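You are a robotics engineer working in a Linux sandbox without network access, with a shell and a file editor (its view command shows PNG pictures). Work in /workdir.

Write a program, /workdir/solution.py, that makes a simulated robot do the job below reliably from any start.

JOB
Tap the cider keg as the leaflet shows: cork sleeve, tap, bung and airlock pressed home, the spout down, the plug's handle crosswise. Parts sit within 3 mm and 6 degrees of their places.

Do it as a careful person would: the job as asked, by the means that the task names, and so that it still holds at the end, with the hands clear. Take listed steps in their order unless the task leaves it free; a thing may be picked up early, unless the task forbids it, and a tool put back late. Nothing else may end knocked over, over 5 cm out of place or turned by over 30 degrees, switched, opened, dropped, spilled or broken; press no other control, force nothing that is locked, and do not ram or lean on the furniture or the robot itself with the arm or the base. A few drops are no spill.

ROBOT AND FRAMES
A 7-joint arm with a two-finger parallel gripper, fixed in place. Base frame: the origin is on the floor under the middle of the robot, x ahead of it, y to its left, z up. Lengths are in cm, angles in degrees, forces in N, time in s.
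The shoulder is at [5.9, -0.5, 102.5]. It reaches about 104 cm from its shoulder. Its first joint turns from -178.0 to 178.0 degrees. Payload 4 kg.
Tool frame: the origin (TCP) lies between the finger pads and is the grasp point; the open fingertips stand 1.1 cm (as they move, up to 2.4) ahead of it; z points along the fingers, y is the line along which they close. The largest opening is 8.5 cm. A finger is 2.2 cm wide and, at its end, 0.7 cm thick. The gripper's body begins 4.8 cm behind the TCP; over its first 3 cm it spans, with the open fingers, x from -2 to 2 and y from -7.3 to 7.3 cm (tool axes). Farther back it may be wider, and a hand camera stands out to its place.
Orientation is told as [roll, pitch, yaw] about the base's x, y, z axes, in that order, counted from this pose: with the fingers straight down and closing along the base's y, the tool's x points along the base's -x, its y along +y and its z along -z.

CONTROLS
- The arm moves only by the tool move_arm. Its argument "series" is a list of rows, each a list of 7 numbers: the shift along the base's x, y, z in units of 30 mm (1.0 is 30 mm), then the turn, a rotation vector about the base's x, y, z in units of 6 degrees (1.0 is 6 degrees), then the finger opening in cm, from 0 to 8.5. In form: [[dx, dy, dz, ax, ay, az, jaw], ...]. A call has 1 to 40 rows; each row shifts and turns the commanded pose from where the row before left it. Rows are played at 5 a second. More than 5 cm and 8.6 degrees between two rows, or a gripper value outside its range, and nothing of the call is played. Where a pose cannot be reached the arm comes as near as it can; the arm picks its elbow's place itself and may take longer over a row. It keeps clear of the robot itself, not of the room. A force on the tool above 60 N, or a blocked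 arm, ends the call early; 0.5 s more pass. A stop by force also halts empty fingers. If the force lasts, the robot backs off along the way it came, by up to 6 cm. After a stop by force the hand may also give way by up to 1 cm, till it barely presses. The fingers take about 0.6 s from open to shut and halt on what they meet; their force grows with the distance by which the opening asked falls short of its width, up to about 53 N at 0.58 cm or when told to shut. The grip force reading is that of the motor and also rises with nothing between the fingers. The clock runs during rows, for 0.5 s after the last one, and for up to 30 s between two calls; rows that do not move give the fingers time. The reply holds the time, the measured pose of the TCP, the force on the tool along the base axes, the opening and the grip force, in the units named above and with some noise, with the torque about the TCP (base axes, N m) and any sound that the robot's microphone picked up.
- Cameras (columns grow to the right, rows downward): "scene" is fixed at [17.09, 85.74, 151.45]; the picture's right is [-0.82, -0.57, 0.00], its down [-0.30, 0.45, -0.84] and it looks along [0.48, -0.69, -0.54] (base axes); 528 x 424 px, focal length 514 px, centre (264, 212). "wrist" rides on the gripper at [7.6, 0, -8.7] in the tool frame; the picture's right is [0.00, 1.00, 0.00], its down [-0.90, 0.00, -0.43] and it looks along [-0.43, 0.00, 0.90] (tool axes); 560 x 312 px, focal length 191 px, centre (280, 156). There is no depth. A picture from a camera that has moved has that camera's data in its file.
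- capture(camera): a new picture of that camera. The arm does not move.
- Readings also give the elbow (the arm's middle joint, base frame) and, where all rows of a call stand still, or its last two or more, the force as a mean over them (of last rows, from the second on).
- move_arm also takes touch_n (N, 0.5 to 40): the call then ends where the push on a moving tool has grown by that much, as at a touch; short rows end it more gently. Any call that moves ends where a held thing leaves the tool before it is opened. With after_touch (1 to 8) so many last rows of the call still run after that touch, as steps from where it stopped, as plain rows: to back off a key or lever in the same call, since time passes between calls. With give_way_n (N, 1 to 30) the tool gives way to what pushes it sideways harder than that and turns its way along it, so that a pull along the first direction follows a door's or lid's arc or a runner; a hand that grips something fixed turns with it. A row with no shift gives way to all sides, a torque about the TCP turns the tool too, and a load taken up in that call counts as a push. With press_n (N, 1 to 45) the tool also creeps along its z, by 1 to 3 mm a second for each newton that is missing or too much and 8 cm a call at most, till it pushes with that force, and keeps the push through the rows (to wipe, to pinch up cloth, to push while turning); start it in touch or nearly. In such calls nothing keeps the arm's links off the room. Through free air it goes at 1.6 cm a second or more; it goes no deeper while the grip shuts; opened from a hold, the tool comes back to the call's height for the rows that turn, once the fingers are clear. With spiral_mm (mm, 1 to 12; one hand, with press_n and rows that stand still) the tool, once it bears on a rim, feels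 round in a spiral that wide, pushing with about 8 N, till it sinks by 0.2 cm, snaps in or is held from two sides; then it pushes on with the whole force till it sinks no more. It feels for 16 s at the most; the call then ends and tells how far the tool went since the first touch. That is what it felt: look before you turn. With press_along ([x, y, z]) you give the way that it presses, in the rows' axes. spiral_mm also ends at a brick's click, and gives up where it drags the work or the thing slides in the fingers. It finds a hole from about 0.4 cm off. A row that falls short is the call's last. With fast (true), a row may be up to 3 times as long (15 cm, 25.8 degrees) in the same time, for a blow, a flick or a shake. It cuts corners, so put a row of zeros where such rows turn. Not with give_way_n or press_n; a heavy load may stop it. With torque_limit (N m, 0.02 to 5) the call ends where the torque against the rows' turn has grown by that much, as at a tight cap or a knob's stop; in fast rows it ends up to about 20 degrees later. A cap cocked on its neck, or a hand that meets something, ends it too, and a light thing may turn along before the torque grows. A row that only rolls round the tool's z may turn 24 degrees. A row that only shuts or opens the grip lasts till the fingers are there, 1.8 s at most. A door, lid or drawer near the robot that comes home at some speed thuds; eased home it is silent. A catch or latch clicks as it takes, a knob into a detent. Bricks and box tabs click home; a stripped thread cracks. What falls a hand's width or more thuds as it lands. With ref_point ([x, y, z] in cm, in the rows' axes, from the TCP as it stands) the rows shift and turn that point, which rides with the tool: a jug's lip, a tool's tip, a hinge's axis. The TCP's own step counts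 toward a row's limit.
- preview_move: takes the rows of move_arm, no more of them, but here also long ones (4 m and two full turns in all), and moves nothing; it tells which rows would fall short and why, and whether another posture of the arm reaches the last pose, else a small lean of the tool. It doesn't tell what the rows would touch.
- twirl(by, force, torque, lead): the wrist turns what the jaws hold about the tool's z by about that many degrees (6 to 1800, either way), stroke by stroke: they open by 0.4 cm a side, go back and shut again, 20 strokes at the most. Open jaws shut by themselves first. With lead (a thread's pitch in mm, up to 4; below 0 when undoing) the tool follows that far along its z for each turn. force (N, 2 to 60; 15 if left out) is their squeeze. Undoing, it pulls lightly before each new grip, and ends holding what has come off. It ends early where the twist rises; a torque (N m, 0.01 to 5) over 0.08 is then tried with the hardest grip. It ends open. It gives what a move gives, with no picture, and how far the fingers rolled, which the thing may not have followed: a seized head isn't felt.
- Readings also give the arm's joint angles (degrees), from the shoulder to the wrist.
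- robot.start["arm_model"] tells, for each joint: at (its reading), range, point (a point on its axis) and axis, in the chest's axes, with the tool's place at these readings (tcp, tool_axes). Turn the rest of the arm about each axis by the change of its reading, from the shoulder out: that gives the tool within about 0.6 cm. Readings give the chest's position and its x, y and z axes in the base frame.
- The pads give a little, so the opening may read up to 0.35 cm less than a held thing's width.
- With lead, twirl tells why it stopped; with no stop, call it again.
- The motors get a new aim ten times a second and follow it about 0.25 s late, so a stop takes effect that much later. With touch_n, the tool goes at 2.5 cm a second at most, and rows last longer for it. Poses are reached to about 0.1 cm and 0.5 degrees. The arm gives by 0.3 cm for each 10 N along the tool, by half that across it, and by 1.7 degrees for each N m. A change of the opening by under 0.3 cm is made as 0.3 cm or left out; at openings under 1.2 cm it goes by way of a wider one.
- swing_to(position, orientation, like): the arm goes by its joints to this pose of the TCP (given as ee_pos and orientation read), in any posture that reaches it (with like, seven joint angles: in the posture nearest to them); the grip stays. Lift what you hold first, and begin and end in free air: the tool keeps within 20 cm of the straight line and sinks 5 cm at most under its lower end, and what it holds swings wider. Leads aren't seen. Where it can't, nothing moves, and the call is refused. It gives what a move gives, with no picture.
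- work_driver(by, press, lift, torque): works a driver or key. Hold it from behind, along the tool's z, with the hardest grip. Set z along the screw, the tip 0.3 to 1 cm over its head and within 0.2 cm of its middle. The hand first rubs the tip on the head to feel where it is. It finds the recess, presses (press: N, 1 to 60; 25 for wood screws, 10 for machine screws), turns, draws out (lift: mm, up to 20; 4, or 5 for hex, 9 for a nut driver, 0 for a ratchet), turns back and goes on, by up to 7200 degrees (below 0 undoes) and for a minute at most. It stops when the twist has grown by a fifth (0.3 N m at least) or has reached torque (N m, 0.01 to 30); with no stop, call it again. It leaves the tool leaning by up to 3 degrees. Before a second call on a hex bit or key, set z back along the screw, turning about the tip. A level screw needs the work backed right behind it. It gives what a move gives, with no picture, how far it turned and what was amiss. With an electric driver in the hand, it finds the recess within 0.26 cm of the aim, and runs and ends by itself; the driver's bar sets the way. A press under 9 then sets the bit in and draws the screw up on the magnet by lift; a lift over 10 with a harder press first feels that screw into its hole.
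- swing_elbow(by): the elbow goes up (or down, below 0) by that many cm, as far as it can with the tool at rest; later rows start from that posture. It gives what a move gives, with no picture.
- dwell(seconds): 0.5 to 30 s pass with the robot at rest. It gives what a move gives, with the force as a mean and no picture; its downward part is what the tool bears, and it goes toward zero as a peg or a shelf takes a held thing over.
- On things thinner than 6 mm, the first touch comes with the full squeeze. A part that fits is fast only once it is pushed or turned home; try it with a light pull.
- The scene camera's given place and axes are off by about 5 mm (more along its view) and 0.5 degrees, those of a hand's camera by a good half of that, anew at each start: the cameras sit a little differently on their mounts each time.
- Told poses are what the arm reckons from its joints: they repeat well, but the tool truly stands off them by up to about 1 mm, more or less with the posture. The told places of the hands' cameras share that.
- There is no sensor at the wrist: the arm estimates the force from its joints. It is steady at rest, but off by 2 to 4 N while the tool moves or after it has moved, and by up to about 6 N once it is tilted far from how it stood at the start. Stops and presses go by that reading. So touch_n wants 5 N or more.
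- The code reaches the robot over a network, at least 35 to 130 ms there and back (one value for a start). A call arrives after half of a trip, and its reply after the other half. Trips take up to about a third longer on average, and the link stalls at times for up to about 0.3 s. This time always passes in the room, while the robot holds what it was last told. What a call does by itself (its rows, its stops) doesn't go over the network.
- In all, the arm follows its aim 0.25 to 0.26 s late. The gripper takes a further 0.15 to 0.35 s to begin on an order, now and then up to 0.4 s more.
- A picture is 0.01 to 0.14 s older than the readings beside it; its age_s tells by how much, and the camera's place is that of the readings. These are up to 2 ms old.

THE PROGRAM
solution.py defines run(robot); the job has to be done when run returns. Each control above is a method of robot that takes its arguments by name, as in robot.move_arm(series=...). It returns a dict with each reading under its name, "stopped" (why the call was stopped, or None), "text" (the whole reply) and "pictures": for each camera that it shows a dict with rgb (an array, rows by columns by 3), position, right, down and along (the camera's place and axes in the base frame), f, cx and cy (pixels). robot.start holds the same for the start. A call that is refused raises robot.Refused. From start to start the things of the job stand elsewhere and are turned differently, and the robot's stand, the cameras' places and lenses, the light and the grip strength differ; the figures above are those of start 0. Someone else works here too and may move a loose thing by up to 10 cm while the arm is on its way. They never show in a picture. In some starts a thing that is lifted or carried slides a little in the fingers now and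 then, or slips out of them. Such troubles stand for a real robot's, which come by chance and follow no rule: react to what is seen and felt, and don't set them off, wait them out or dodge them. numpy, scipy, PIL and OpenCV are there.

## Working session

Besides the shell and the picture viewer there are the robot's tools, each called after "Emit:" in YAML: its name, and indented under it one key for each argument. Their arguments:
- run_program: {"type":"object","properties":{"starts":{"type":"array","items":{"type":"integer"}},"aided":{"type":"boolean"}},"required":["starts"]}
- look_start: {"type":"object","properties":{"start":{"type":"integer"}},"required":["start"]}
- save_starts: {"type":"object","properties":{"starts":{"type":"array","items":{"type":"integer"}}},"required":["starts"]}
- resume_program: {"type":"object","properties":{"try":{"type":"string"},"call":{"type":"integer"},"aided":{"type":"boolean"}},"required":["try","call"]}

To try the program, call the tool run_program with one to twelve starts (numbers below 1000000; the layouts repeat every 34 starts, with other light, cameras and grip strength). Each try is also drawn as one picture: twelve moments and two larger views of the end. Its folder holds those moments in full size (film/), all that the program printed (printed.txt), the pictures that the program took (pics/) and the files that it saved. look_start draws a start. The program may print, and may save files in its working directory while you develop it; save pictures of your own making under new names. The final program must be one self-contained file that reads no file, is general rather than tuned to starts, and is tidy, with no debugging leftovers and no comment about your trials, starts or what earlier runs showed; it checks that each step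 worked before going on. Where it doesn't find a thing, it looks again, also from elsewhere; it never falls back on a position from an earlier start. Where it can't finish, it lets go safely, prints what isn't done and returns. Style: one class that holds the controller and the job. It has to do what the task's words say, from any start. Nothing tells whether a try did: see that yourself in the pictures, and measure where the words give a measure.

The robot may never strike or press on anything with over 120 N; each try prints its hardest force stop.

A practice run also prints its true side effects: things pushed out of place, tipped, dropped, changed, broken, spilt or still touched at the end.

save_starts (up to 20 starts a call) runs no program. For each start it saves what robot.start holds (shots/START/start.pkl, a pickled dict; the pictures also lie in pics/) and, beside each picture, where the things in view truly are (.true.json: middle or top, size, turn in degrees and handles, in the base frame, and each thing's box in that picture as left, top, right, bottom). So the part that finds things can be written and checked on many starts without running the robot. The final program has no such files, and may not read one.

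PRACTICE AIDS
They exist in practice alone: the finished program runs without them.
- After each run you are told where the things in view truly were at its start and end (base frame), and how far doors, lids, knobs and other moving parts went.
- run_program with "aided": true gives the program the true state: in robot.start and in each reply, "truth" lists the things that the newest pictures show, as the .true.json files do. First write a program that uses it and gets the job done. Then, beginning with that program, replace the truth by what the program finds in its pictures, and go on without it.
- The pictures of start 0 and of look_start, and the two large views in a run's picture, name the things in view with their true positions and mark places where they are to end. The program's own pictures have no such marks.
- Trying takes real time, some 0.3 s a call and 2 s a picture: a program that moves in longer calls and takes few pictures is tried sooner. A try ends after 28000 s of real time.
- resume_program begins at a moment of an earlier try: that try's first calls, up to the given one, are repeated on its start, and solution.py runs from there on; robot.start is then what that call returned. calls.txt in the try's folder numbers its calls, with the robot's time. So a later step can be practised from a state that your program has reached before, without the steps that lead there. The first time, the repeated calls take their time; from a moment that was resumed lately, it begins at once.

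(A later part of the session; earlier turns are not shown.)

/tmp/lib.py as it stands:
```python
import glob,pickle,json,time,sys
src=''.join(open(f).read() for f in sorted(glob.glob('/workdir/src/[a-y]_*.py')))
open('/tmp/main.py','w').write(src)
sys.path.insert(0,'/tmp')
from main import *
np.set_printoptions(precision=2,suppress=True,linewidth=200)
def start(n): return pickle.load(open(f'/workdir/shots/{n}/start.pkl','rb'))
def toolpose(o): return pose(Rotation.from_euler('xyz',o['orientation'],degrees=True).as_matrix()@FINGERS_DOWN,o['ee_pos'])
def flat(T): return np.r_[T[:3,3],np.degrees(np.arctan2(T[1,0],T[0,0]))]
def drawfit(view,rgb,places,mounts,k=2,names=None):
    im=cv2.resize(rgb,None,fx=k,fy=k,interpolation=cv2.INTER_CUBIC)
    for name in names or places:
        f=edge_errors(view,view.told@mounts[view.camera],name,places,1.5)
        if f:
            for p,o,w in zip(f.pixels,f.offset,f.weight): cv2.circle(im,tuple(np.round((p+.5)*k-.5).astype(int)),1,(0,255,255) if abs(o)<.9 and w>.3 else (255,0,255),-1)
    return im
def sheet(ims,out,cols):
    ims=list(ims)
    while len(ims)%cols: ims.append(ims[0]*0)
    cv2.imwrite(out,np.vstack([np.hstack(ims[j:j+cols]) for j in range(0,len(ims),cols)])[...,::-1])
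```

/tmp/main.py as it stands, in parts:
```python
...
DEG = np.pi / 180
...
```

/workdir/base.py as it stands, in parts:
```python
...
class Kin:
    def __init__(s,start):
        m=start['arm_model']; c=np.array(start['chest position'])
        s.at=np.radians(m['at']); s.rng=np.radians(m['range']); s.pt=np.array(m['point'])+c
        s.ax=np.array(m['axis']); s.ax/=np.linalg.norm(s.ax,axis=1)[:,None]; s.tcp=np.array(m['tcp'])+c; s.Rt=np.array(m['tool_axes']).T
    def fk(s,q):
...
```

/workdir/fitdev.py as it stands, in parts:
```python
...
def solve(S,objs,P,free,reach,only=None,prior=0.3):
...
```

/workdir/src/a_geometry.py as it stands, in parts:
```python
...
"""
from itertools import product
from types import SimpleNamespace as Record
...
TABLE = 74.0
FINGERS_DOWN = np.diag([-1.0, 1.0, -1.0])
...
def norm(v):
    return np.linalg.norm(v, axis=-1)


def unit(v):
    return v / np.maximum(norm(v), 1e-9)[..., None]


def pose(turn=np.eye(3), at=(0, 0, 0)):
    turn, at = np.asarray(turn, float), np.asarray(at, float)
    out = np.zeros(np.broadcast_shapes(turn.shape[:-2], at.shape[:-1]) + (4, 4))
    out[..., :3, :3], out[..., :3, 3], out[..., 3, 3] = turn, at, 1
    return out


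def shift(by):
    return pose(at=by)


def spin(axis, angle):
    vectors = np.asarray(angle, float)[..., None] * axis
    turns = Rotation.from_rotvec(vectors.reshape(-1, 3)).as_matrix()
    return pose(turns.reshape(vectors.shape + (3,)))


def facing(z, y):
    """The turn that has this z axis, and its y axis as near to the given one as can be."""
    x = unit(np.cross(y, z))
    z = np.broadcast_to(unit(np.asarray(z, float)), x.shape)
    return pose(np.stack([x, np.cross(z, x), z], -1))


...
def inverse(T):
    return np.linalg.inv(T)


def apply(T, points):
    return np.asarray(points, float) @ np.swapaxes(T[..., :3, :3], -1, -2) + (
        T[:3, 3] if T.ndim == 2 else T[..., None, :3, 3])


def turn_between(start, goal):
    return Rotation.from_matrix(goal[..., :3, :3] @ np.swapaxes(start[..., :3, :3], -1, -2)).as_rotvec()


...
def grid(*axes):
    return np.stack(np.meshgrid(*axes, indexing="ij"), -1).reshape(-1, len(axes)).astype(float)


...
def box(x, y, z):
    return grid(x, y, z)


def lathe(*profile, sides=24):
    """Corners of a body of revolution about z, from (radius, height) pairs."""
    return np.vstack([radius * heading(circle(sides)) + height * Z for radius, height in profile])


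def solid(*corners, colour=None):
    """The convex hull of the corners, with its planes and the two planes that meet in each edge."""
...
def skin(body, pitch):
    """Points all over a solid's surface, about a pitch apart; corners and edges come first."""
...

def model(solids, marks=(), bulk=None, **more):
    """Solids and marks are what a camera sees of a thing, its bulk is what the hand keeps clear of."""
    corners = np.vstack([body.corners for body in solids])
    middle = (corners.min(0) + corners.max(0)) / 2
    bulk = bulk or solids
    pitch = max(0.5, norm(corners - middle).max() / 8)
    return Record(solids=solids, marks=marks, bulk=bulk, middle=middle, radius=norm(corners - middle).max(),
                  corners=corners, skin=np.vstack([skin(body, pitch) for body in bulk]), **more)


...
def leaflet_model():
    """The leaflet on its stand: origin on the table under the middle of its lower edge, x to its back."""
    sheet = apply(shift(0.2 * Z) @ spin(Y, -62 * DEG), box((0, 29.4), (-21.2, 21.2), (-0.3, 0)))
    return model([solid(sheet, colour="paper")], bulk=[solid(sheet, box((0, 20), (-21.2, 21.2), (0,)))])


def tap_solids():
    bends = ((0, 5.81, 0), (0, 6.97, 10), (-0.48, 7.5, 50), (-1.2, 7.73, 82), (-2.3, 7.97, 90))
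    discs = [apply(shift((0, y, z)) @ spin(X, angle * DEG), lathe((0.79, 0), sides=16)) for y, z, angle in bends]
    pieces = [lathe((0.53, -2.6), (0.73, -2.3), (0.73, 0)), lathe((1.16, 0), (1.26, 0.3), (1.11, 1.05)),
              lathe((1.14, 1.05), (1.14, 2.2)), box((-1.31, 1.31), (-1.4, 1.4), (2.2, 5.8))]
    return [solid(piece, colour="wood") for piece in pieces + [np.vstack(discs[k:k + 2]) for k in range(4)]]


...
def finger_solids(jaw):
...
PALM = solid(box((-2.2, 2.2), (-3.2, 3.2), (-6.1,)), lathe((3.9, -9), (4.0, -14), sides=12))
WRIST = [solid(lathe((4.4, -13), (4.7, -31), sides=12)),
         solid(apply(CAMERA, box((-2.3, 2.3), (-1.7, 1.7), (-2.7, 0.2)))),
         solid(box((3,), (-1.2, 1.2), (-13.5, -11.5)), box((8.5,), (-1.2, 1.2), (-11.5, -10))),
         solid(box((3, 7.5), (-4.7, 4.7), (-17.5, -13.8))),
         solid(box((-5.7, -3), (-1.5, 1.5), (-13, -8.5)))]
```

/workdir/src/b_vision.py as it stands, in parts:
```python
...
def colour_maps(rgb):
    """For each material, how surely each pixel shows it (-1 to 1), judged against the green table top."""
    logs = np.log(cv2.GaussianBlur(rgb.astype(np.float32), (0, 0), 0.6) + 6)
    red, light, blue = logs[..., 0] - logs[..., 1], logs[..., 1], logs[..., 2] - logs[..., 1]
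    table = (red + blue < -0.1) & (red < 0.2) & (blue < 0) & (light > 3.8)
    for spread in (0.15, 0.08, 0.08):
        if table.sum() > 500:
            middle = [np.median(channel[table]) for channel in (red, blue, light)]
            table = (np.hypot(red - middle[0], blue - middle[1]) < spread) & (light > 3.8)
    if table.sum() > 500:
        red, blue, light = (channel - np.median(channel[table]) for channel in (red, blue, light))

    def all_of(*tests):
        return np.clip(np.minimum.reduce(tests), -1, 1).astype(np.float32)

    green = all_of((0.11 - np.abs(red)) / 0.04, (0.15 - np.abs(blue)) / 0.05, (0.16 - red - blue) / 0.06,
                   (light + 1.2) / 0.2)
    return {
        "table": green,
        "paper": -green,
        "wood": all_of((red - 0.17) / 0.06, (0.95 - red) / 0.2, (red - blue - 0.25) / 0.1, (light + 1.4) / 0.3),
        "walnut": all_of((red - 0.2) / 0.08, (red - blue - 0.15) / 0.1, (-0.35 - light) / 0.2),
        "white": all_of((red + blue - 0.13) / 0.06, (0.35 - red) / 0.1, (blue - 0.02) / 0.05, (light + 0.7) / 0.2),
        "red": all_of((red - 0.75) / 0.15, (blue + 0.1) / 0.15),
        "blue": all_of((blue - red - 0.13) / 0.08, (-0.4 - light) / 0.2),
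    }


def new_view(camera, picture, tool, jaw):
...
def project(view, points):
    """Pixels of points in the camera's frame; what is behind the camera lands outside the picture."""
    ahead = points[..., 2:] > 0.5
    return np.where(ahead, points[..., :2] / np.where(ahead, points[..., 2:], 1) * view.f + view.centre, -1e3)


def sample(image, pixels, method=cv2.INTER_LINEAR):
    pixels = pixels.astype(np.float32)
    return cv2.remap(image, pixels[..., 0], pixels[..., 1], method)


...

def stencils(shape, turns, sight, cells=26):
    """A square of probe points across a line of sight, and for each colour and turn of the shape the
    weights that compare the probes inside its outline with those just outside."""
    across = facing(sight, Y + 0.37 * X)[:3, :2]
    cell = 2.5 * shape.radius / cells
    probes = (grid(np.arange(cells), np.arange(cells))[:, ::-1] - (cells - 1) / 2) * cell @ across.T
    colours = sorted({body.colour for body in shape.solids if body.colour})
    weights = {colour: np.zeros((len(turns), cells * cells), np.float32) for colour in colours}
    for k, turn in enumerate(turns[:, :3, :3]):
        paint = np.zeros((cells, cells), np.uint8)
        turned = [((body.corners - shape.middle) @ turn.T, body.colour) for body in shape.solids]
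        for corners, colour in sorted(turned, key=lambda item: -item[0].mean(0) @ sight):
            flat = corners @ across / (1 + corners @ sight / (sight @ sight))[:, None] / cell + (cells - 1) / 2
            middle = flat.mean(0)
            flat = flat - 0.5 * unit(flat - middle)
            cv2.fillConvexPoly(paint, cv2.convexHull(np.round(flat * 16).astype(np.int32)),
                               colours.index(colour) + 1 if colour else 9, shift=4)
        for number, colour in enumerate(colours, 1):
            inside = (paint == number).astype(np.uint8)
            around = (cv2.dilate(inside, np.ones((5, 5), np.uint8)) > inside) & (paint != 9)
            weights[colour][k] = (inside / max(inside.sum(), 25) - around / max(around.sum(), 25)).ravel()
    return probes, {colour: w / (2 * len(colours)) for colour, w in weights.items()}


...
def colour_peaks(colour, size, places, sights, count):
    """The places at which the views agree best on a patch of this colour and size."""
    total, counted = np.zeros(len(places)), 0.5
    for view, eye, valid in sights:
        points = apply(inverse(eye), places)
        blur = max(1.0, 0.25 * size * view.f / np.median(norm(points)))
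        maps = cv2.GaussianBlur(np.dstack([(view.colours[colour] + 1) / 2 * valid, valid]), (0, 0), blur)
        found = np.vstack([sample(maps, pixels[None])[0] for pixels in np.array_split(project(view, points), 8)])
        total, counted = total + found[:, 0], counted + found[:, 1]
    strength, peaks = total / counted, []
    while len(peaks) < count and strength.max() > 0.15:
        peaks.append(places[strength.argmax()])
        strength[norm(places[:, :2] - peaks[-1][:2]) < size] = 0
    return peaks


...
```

View /tmp/o.png

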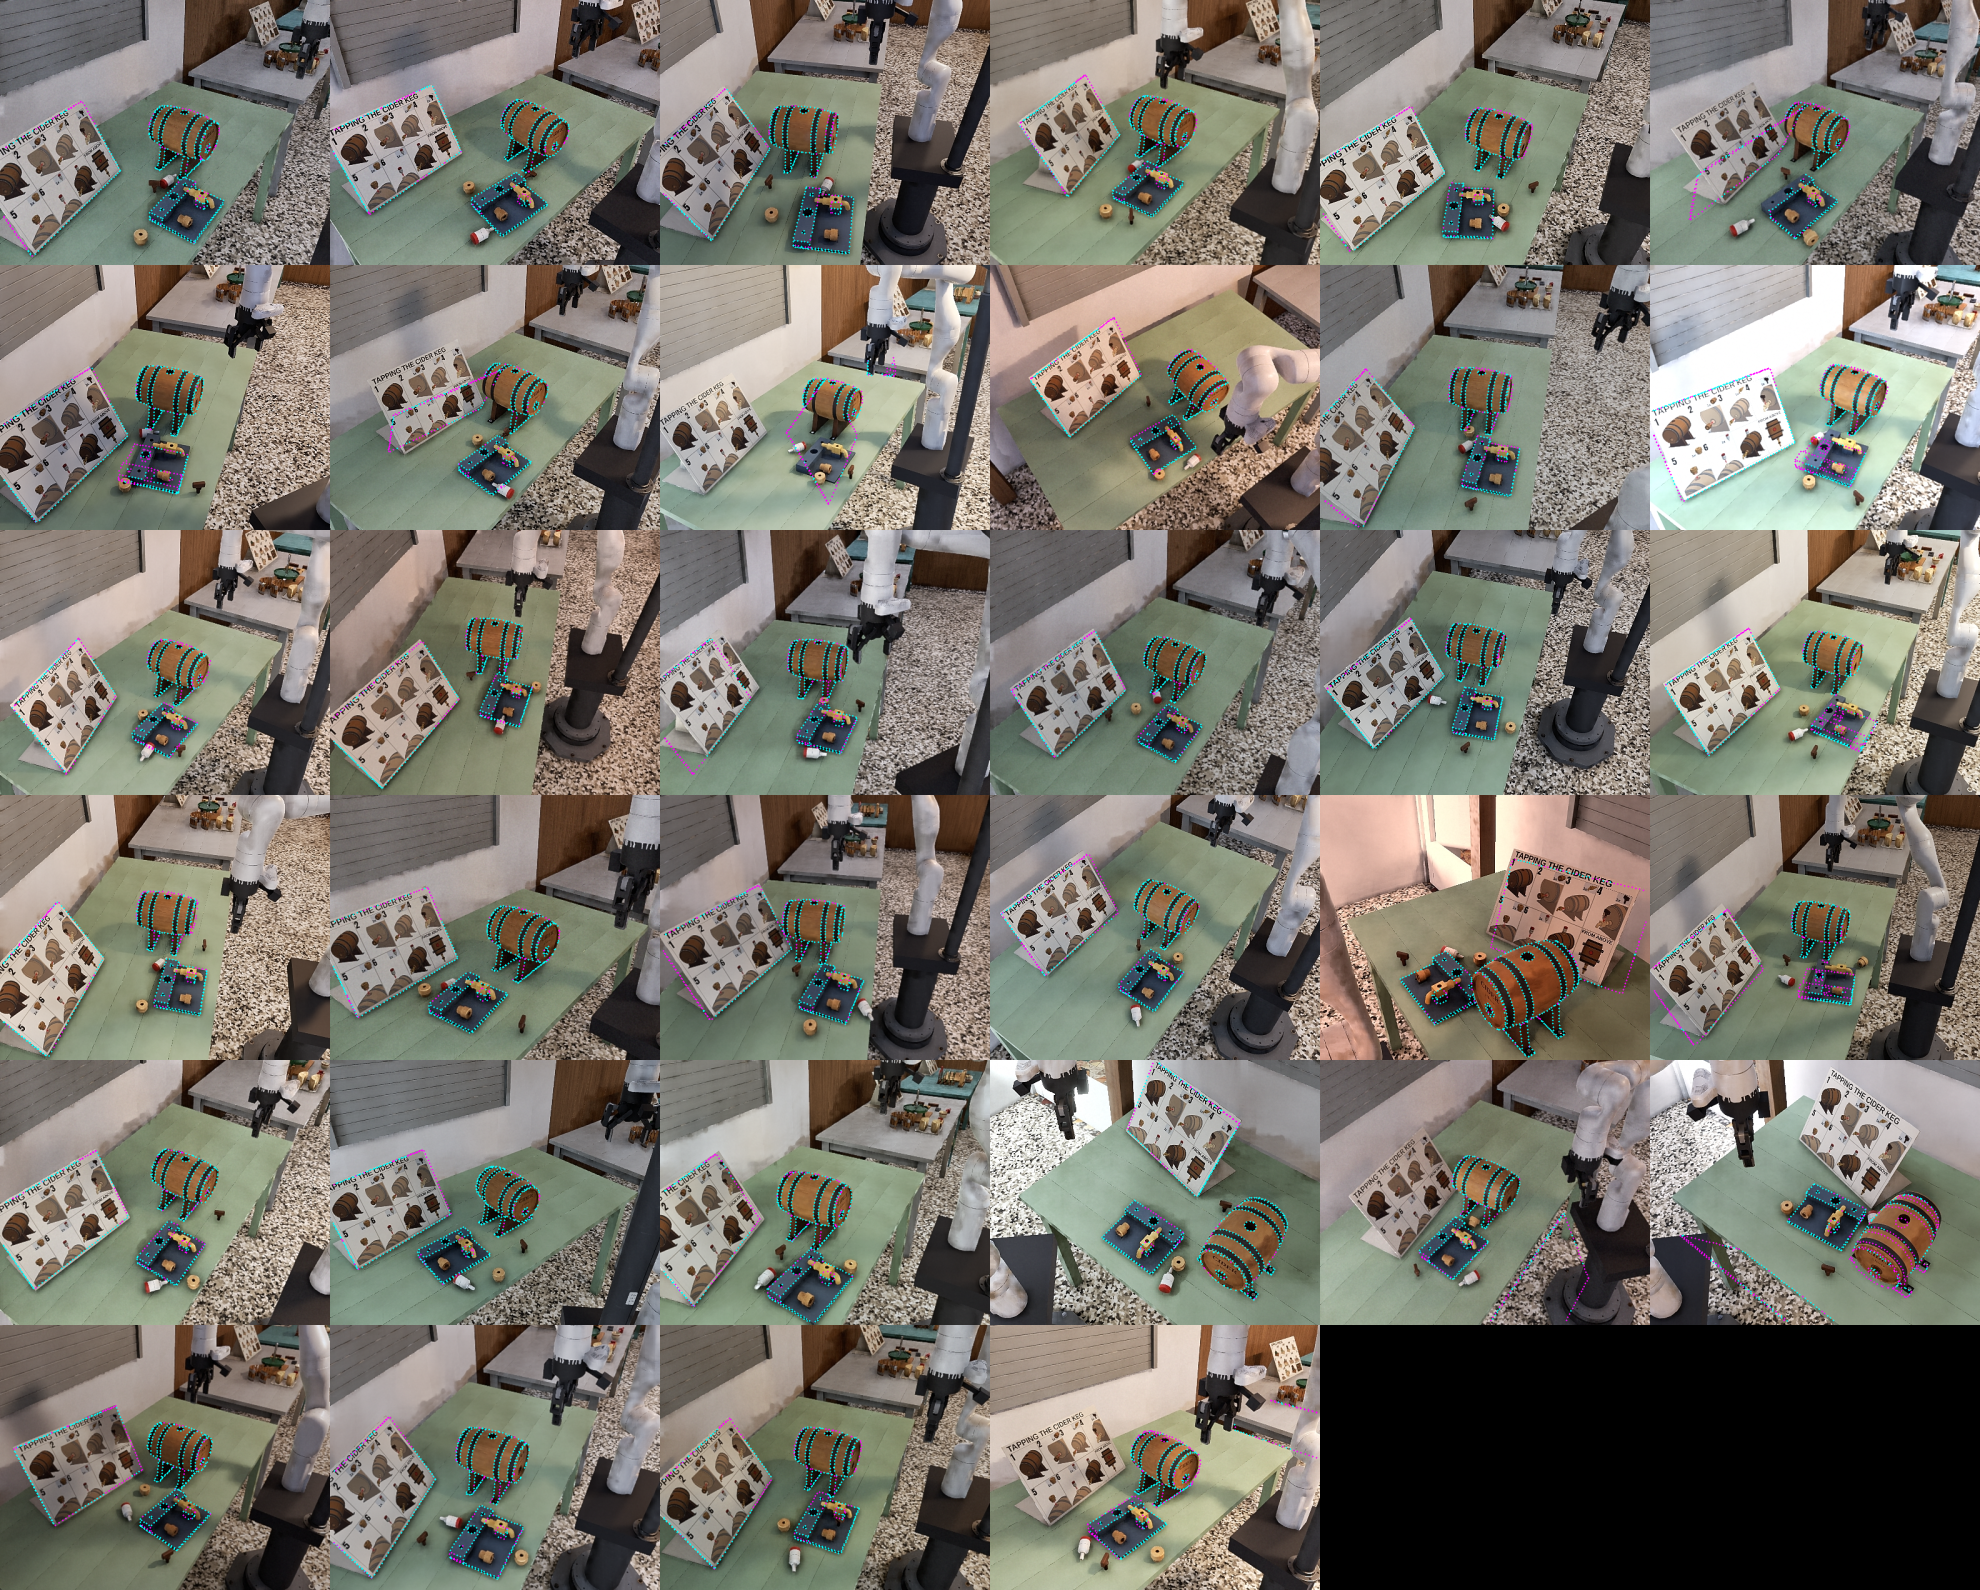

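```bash
cd /tmp && cat > t_col.py <<'EOF'
from lib import *
ims=[]
for n in (8,11,22,29,5,33):
    s=start(n); rgb=s['pictures']['scene']['rgb']; c=colour_maps(rgb)
    f=lambda *k: (np.dstack([c[x] for x in k])*127+128).astype(np.uint8)
    ims+= [rgb,f('wood','table','blue'),f('red','white','walnut')]
sheet([cv2.resize(i,(396,318),interpolation=cv2.INTER_AREA) for i in ims[:9]],'/tmp/o1.png',3)
sheet([cv2.resize(i,(396,318),interpolation=cv2.INTER_AREA) for i in ims],'/tmp/o1.png',3)
EOF
python3 t_col.py
```

```text
(no output)
```

View /tmp/o1.png

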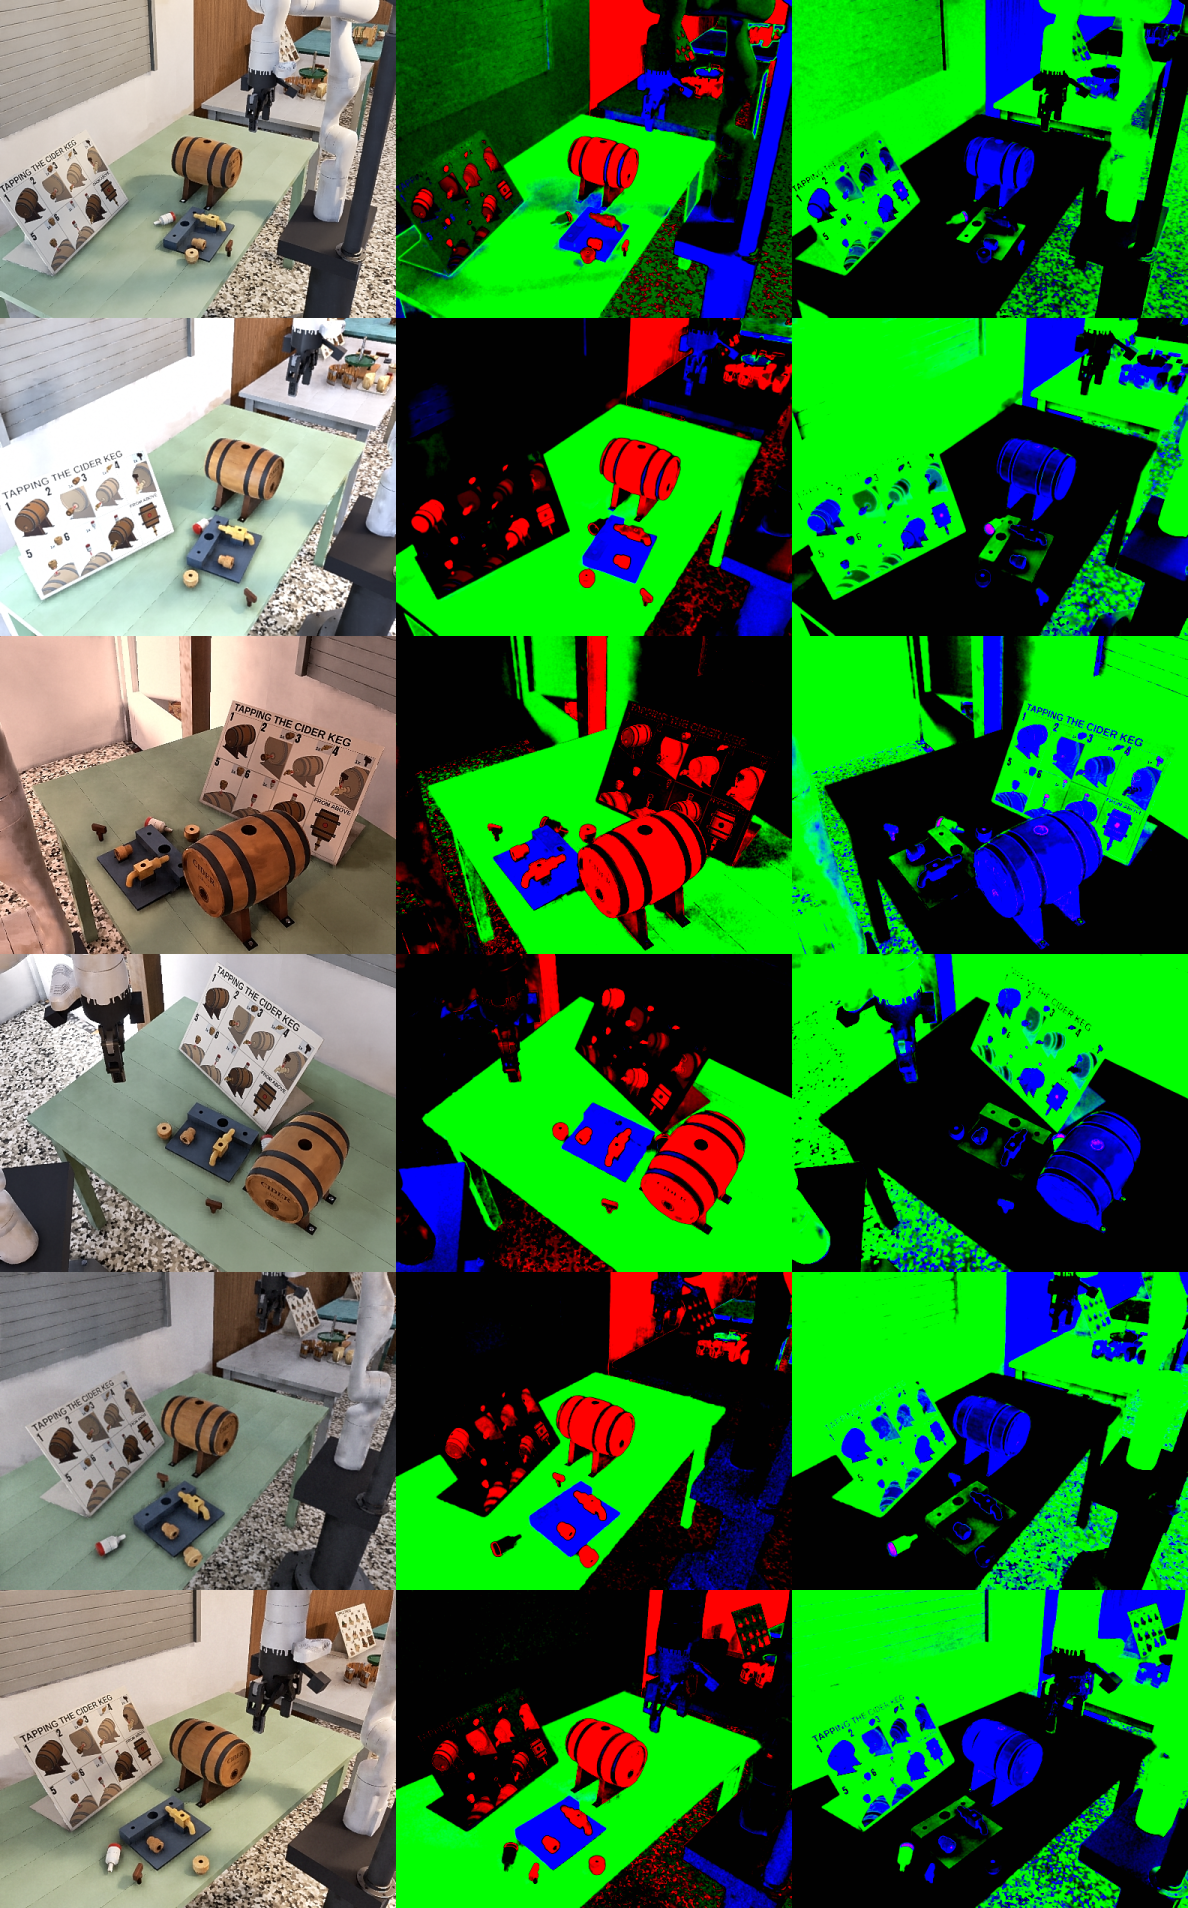

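```bash
cd /tmp && cat > t_leaf.py <<'EOF'
from lib import *
ims=[]
for n,(x,y,a) in {9:(78.28,40.23,12.67),27:(53.41,48.89,31.83),1:(68.01,54.92,6.19),15:(80.4,7.4,-1.65)}.items():
    s=start(n); v=new_view('scene',s['pictures']['scene'],toolpose(s),8.5)
    T=shift((x,y,74))@spin(Z,a*DEG)@shift(.2*Z)@spin(Y,-62*DEG)
    P=grid(np.arange(32,-3,-.05),np.arange(24,-24,-.05),[0]); px=project(v,apply(inverse(v.told)@T,P)).reshape(700,960,2)
    im=sample(s['pictures']['scene']['rgb'],px,cv2.INTER_CUBIC)
    for h in range(0,31,5): cv2.putText(im,str(h),(0,int((32-h)*20)+4),0,.5,(255,0,0),1); cv2.line(im,(20,int((32-h)*20)),(960,int((32-h)*20)),(0,200,255),1)
    for h in range(-20,21,5): cv2.putText(im,str(h),(int((24-h)*20)-8,695),0,.5,(255,0,0),1); cv2.line(im,(int((24-h)*20),0),(int((24-h)*20),680),(0,200,255),1)
    ims.append(im)
sheet(ims,'/tmp/o.png',2)
EOF
python3 t_leaf.py
```

```text
(no output)
```

View /tmp/o.png

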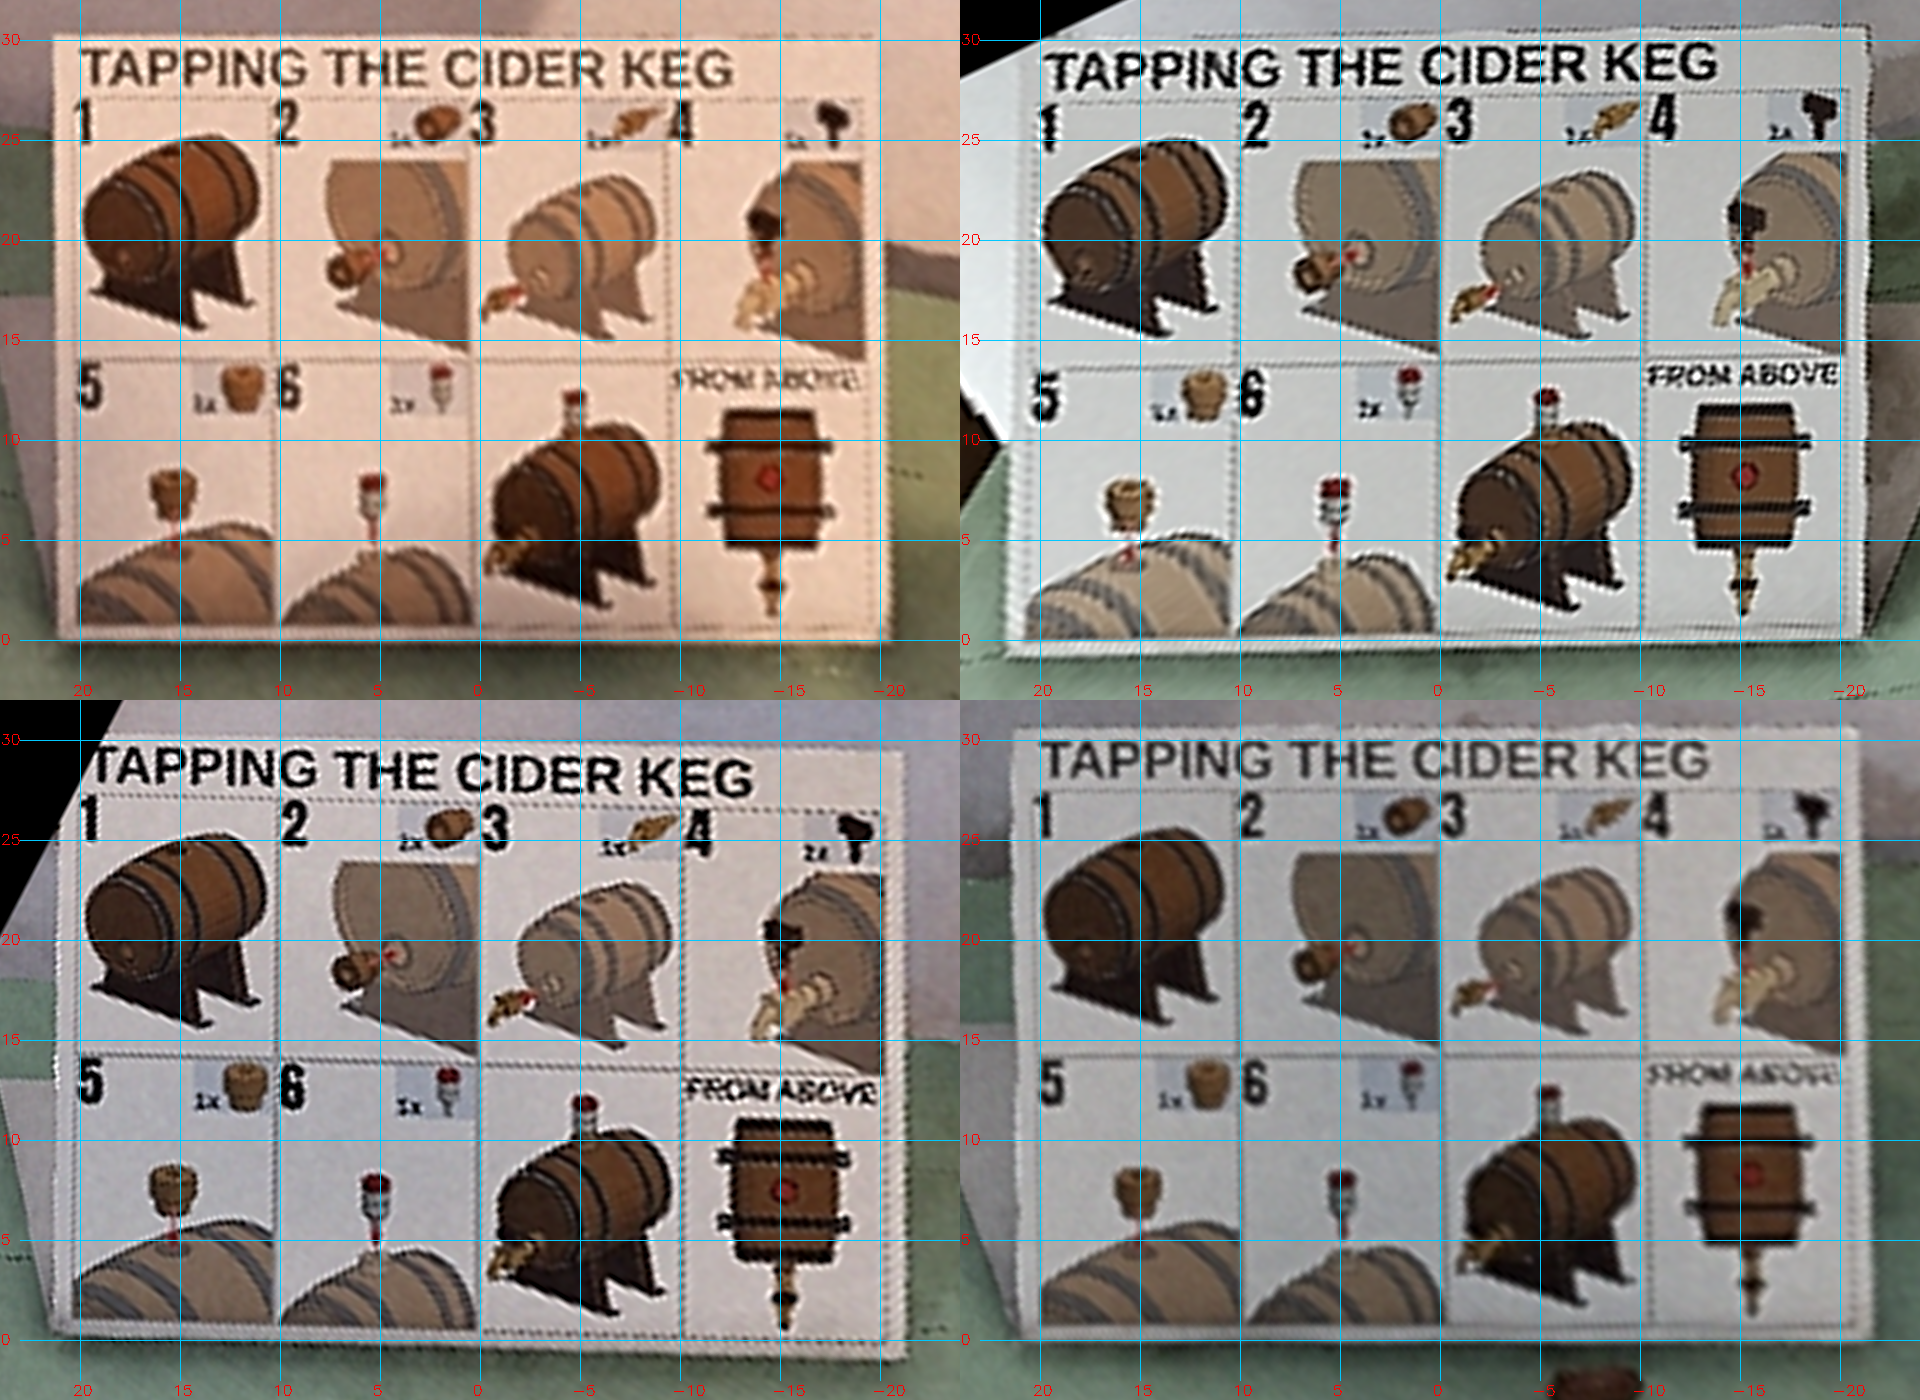

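```bash
cd /workdir && python3 - <<'EOF'
s=open('src/a_geometry.py').read()
s=s.replace('''def model(solids, marks=(), bulk=None, **more):
    """Solids and marks are what a camera sees of a thing, its bulk is what the hand keeps clear of."""''','''def model(solids, marks=(), bulk=None, spots=(), **more):
    """Solids, marks and printed spots are what a camera sees of a thing; the hand keeps clear of its bulk."""''')
s=s.replace('''    return Record(solids=solids, marks=marks, bulk=bulk, middle=middle, radius=norm(corners - middle).max(),
                  corners=corners, skin=np.vstack([skin(body, pitch) for body in bulk]), **more)''','''    return Record(solids=solids, marks=marks, bulk=bulk, painted=[*solids, *spots], corners=corners, middle=middle,
                  radius=norm(corners - middle).max(), skin=np.vstack([skin(body, pitch) for body in bulk]), **more)''')
i=s.index('    sheet = apply(shift(0.2'); j=s.index('def tap_solids')
s=s[:i]+'''    slope = shift(0.2 * Z) @ spin(Y, -62 * DEG)
    sheet = apply(slope, box((0, 30.3), (-21, 21), (-0.3, 0)))
    drawings = [solid(apply(slope, lathe((size, 0), (size, 0.1), sides=8) + (x, y, 0)), colour="walnut")
                for x, y, size in ((20.5, 15.3, 4.3), (6.5, -5, 4.3), (8, -15.3, 3.3))]
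    return model([solid(sheet, colour="paper")], bulk=[solid(sheet, box((0, 20), (-21, 21), (0,)))], spots=drawings)


'''+s[j:]
open('src/a_geometry.py','w').write(s)
s=open('src/b_vision.py').read()
i=s.index('    table = (red + blue <'); j=s.index('    def all_of')
s=s[:i]+'''    greenness = np.where((red < 0.2) & (light > 3.8), -np.maximum(red - 0.1, blue) - red - blue, -1)
    table = greenness >= np.percentile(greenness, 92)
    for _ in range(4):
        middle = [np.median(channel[table]) for channel in (red, blue, light)]
        distance = np.hypot(red - middle[0], blue - middle[1]) + (light <= 3.8)
        table = distance <= max(0.07, distance.min())
    red, blue, light = red - middle[0], blue - middle[1], light - middle[2]

'''+s[j:]
s=s.replace('''def stencils(shape, turns, sight, cells=26):''','''def stencils(shape, turns, sight):''')
s=s.replace('''    cell = 2.5 * shape.radius / cells
''','''    cells = 26 if shape.radius < 20 else 40
    cell = 2.5 * shape.radius / cells
''')
s=s.replace("for body in shape.solids if body.colour})","for body in shape.painted if body.colour})").replace("@ turn.T, body.colour) for body in shape.solids]","@ turn.T, body.colour) for body in shape.painted]").replace("-item[0].mean(0) @ sight","-(item[0] @ sight).max()")
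s=s.replace('''            middle = flat.mean(0)
            flat = flat - 0.5 * unit(flat - middle)
''','''            flat -= 0.5 * unit(flat - flat.mean(0))
''')
s=s.replace("places[:, :2] - peaks[-1][:2]) < size]","places[:, :2] - peaks[-1][:2]) < 0.75 * size]")
open('src/b_vision.py','w').write(s)
EOF
cat > src/c_arm.py <<'EOF'


# ---------------------------------------------------------------- the arm

def read_pose(reading):
    turn = Rotation.from_euler("xyz", reading["orientation"], degrees=True).as_matrix()
    return pose(turn @ FINGERS_DOWN, reading["ee_pos"])


def arm_model(start):
    told = start["arm_model"]
    chest = pose(np.transpose(start["chest axes"]), start["chest position"])
    arm = Record(zero=np.radians(told["at"]), limits=np.radians(told["range"]), points=apply(chest, told["point"]),
                 axes=unit(np.array(told["axis"]) @ chest[:3, :3].T),
                 tool=chest @ pose(np.transpose(told["tool_axes"]), told["tcp"]))
    (arm.tool,), (arm.points,), (arm.axes,) = forward(arm, np.zeros((1, 7)))
    arm.zero = np.zeros(7)
    arm.shoulder = np.r_[arm.points[0, :2], arm.points[1, 2]]
    arm.upper, arm.fore, arm.hand = np.diff([*arm.points[[1, 3, 5], 2], arm.tool[2, 3]])
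    arm.signs = np.sign(arm.axes @ (Y + Z))
    return arm


def forward(arm, joints):
    """For each row of joint angles the tool's pose, and a point on each joint's axis and its direction."""
    carried, points, axes = pose(at=np.zeros((len(joints), 3))), [], []
    for point, axis, angles in zip(arm.points, arm.axes, (joints - arm.zero).T):
        points.append(apply(carried, [point])[:, 0])
        axes.append(carried[:, :3, :3] @ axis)
        carried = carried @ shift(point) @ spin(axis, angles) @ shift(-point)
    return carried @ arm.tool, np.stack(points, 1), np.stack(axes, 1)


def converge(arm, joints, goals, turning=1.0):
    """Moves each row of joint angles as little as it can towards its goal, within the joints' ranges."""
    weights = np.r_[np.full(3, 1 / 30), np.full(3, turning)]
    for _ in range(10):
        tools, points, axes = forward(arm, joints)
        error = np.hstack([(goals - tools)[:, :3, 3], turn_between(tools, goals)]) * weights
        rates = np.dstack([np.cross(axes, tools[:, None, :3, 3] - points), axes]) * weights
        step = rates @ np.linalg.solve(rates.swapaxes(1, 2) @ rates + 0.002 * np.eye(6), error[..., None])
        joints = np.clip(joints + np.clip(step[..., 0], -0.3, 0.3), *(arm.limits + (3 * DEG, -3 * DEG)).T)
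    return joints


def ball_joint(turns, other_way):
    """The three angles, about z, y and z, that make up each turn."""
    side = -1 if other_way else 1
    return np.stack([np.arctan2(side * turns[..., 1, 2], side * turns[..., 0, 2]),
                     side * np.arccos(np.clip(turns[..., 2, 2], -1, 1)),
                     np.arctan2(side * turns[..., 2, 1], -side * turns[..., 2, 0])], -1)


def postures(arm, tools):
    """For each pose of the tool the joint angles of a fixed set of postures, and how awkward each one is."""
    swivels = np.arange(-75, 76, 15) * DEG
    reach = tools[:, :3, 3] - arm.hand * tools[:, :3, 2] - arm.shoulder
    length, ahead = norm(reach), unit(reach)[:, None]
    bend = np.arccos(np.clip((length ** 2 - arm.upper ** 2 - arm.fore ** 2) / (2 * arm.upper * arm.fore), -1, 1))
    rise = np.arctan2(arm.fore * np.sin(bend), arm.upper + arm.fore * np.cos(bend))[:, None, None]
    above = unit(Z - ahead * ahead[..., 2:])
    out = np.cos(swivels)[:, None] * above + np.sin(swivels)[:, None] * np.cross(ahead, above)
    upper = facing(np.cos(rise) * ahead + np.sin(rise) * out, np.cross(out, ahead))[..., :3, :3]
    wrist = (upper @ spin(Y, bend)[:, None, :3, :3]).swapaxes(2, 3) @ (tools[:, None, :3, :3] @ arm.tool[:3, :3].T)
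    elbow = np.broadcast_to(bend[:, None, None], upper.shape[:2] + (1,))
    joints = np.hstack([np.dstack([ball_joint(upper, back), elbow, ball_joint(wrist, flipped)])
                        for back, flipped in product((False, True), repeat=2)]) * arm.signs
    margins = np.minimum(joints - arm.limits[:, 0], arm.limits[:, 1] - joints) / DEG
    tight = np.maximum(0, 1 - margins / (25, 15, 25, 20, 25, 15, 25))
    awkward = (3 * tight ** 2).sum(2) + np.tile(swivels, 4) ** 2 + np.maximum(0, 1 - np.abs(joints[..., 5]) / 0.35)
    usable = (margins > 5).all(2) & (joints[..., 3] > 14 * DEG)
    return joints, np.where(usable, awkward, np.inf)


def postures_along(arm, legs):
    """Like postures, for tools that go through several poses (legs, tools, 4, 4) in one posture.
    Gives the joint angles at the first pose."""
    joints, awkward = zip(*(postures(arm, tools) for tools in legs))
    jumps = np.abs(np.array(joints) - joints[0]).max((0, 3))
    return joints[0], np.where(jumps < 60 * DEG, np.max(awkward, 0) + 0.5 * jumps, np.inf)


def travel(start, goal):
    return 0.25 * np.abs(goal - start).max(-1) + 0.05 * np.abs(goal - start).sum(-1)


# ---------------------------------------------------------------- keeping clear

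BODY_POINTS = np.vstack([skin(body, 1.8) for body in [PALM] + WRIST])


@lru_cache(maxsize=None)
def finger_points(jaw):
    return np.vstack([skin(body, 0.6 if k < 2 else 1.1) for k, body in enumerate(finger_solids(jaw))])


def hand_points(jaw):
    return np.vstack([finger_points(round(jaw, 1)), BODY_POINTS])


def obstacle(body, place):
    corners = apply(place, body.corners)
    return Record(planes=body.planes @ inverse(place), low=corners.min(0), high=corners.max(0))


def clearance(points, obstacles, enough, floor=TABLE):
    """For each set of points (sets, points, 3) its least distance from the table and the obstacles, up to enough."""
    gaps = np.minimum(points[..., 2].min(1) - floor, enough)
    low, high = points.min(1), points.max(1)
    for thing in obstacles:
        sets = np.nonzero((gaps > -0.2) & ((high > thing.low - enough) & (low < thing.high + enough)).all(1))[0]
        near = points[sets]
        which, point = np.nonzero(((near > thing.low - enough) & (near < thing.high + enough)).all(2))
        distances = (near[which, point] @ thing.planes[:, :3].T + thing.planes[:, 3]).max(1)
        np.minimum.at(gaps, sets[which], distances)
    return gaps
EOF
sed -i 's/^from itertools import product/from functools import lru_cache\nfrom itertools import product/' src/a_geometry.py
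cat > /tmp/t_ik.py <<'EOF'
from lib import *
s=start(1); arm=arm_model(s); print(arm.signs,arm.upper,arm.fore,arm.hand,arm.shoulder)
q=np.radians(s['joint angles'])[None]; T=forward(arm,q)[0]; print(T[0],read_pose(s))
t0=time.time(); J,A=postures(arm,T); print(time.time()-t0)
E=forward(arm,J[0])[0]; print(norm((E-T)[:,:3,3]).max(), np.degrees(norm(turn_between(E,T))).max())
for j,a in zip(J[0],A[0]):
    if a<1: print(np.degrees(j),a)
print(len(hand_points(4.0)),len(BODY_POINTS))
t0=time.time(); J,A=postures(arm,np.tile(T,(2000,1,1))); print(time.time()-t0)
EOF
cd /tmp && python3 t_ik.py
```

```text
[ 1.  1. -1.  1. -1.  1. -1.] 42.07692854059458 31.439085093701465 30.95001593680962 [  6.    -0.   102.49]
[[ -1.     0.     0.    36.84]
 [  0.     1.    -0.     7.33]
 [ -0.    -0.    -1.   119.89]
 [  0.     0.     0.     1.  ]] [[ -1.     0.     0.    36.87]
 [  0.     1.     0.     7.31]
 [  0.     0.    -1.   119.86]
 [  0.     0.     0.     1.  ]]
0.0005388259887695312
2.479733563887942 0.03420372925473312
[-61.65   8.17 -87.75  77.24   8.43 102.32 155.69] 0.22507720266372278
[-59.59  16.09 -98.48  77.24  16.53 104.63 145.01] 0.3661514448412029
[118.35  -8.17  92.25  77.24   8.43 102.32 155.69] 0.22507720266372278
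[120.41 -16.09  81.52  77.24  16.53 104.63 145.01] 0.3661514448412029
1014 440
0.026791810989379883
```

```bash
cd /tmp && cat > t_pole.py <<'EOF'
from lib import *
ims=[]
for n in (2,8,20,28,5,23,32,13):
    s=start(n); v=new_view('scene',s['pictures']['scene'],toolpose(s),8.5); im=cv2.resize(s['pictures']['scene']['rgb'],None,fx=2,fy=2)
    pr=lambda P: tuple(np.round(project(v,apply(inverse(v.told),P))*2).astype(int))
    for x in (-20,-10,0,10,20):
        cv2.line(im,pr([x,-20,74]),pr([x,20,74]),(0,255,255),1); cv2.line(im,pr([-20,x,74]),pr([20,x,74]),(255,255,0),1)
    cv2.line(im,pr([6,0,74]),pr([6,0,102]),(255,0,0),1)
    cv2.line(im,pr([-10,0,74]),pr([-10,0,130]),(255,0,255),1)
    ims.append(im[:,556:])
sheet(ims,'/tmp/o.png',4)
EOF
python3 t_pole.py
```

```text
(no output)
```

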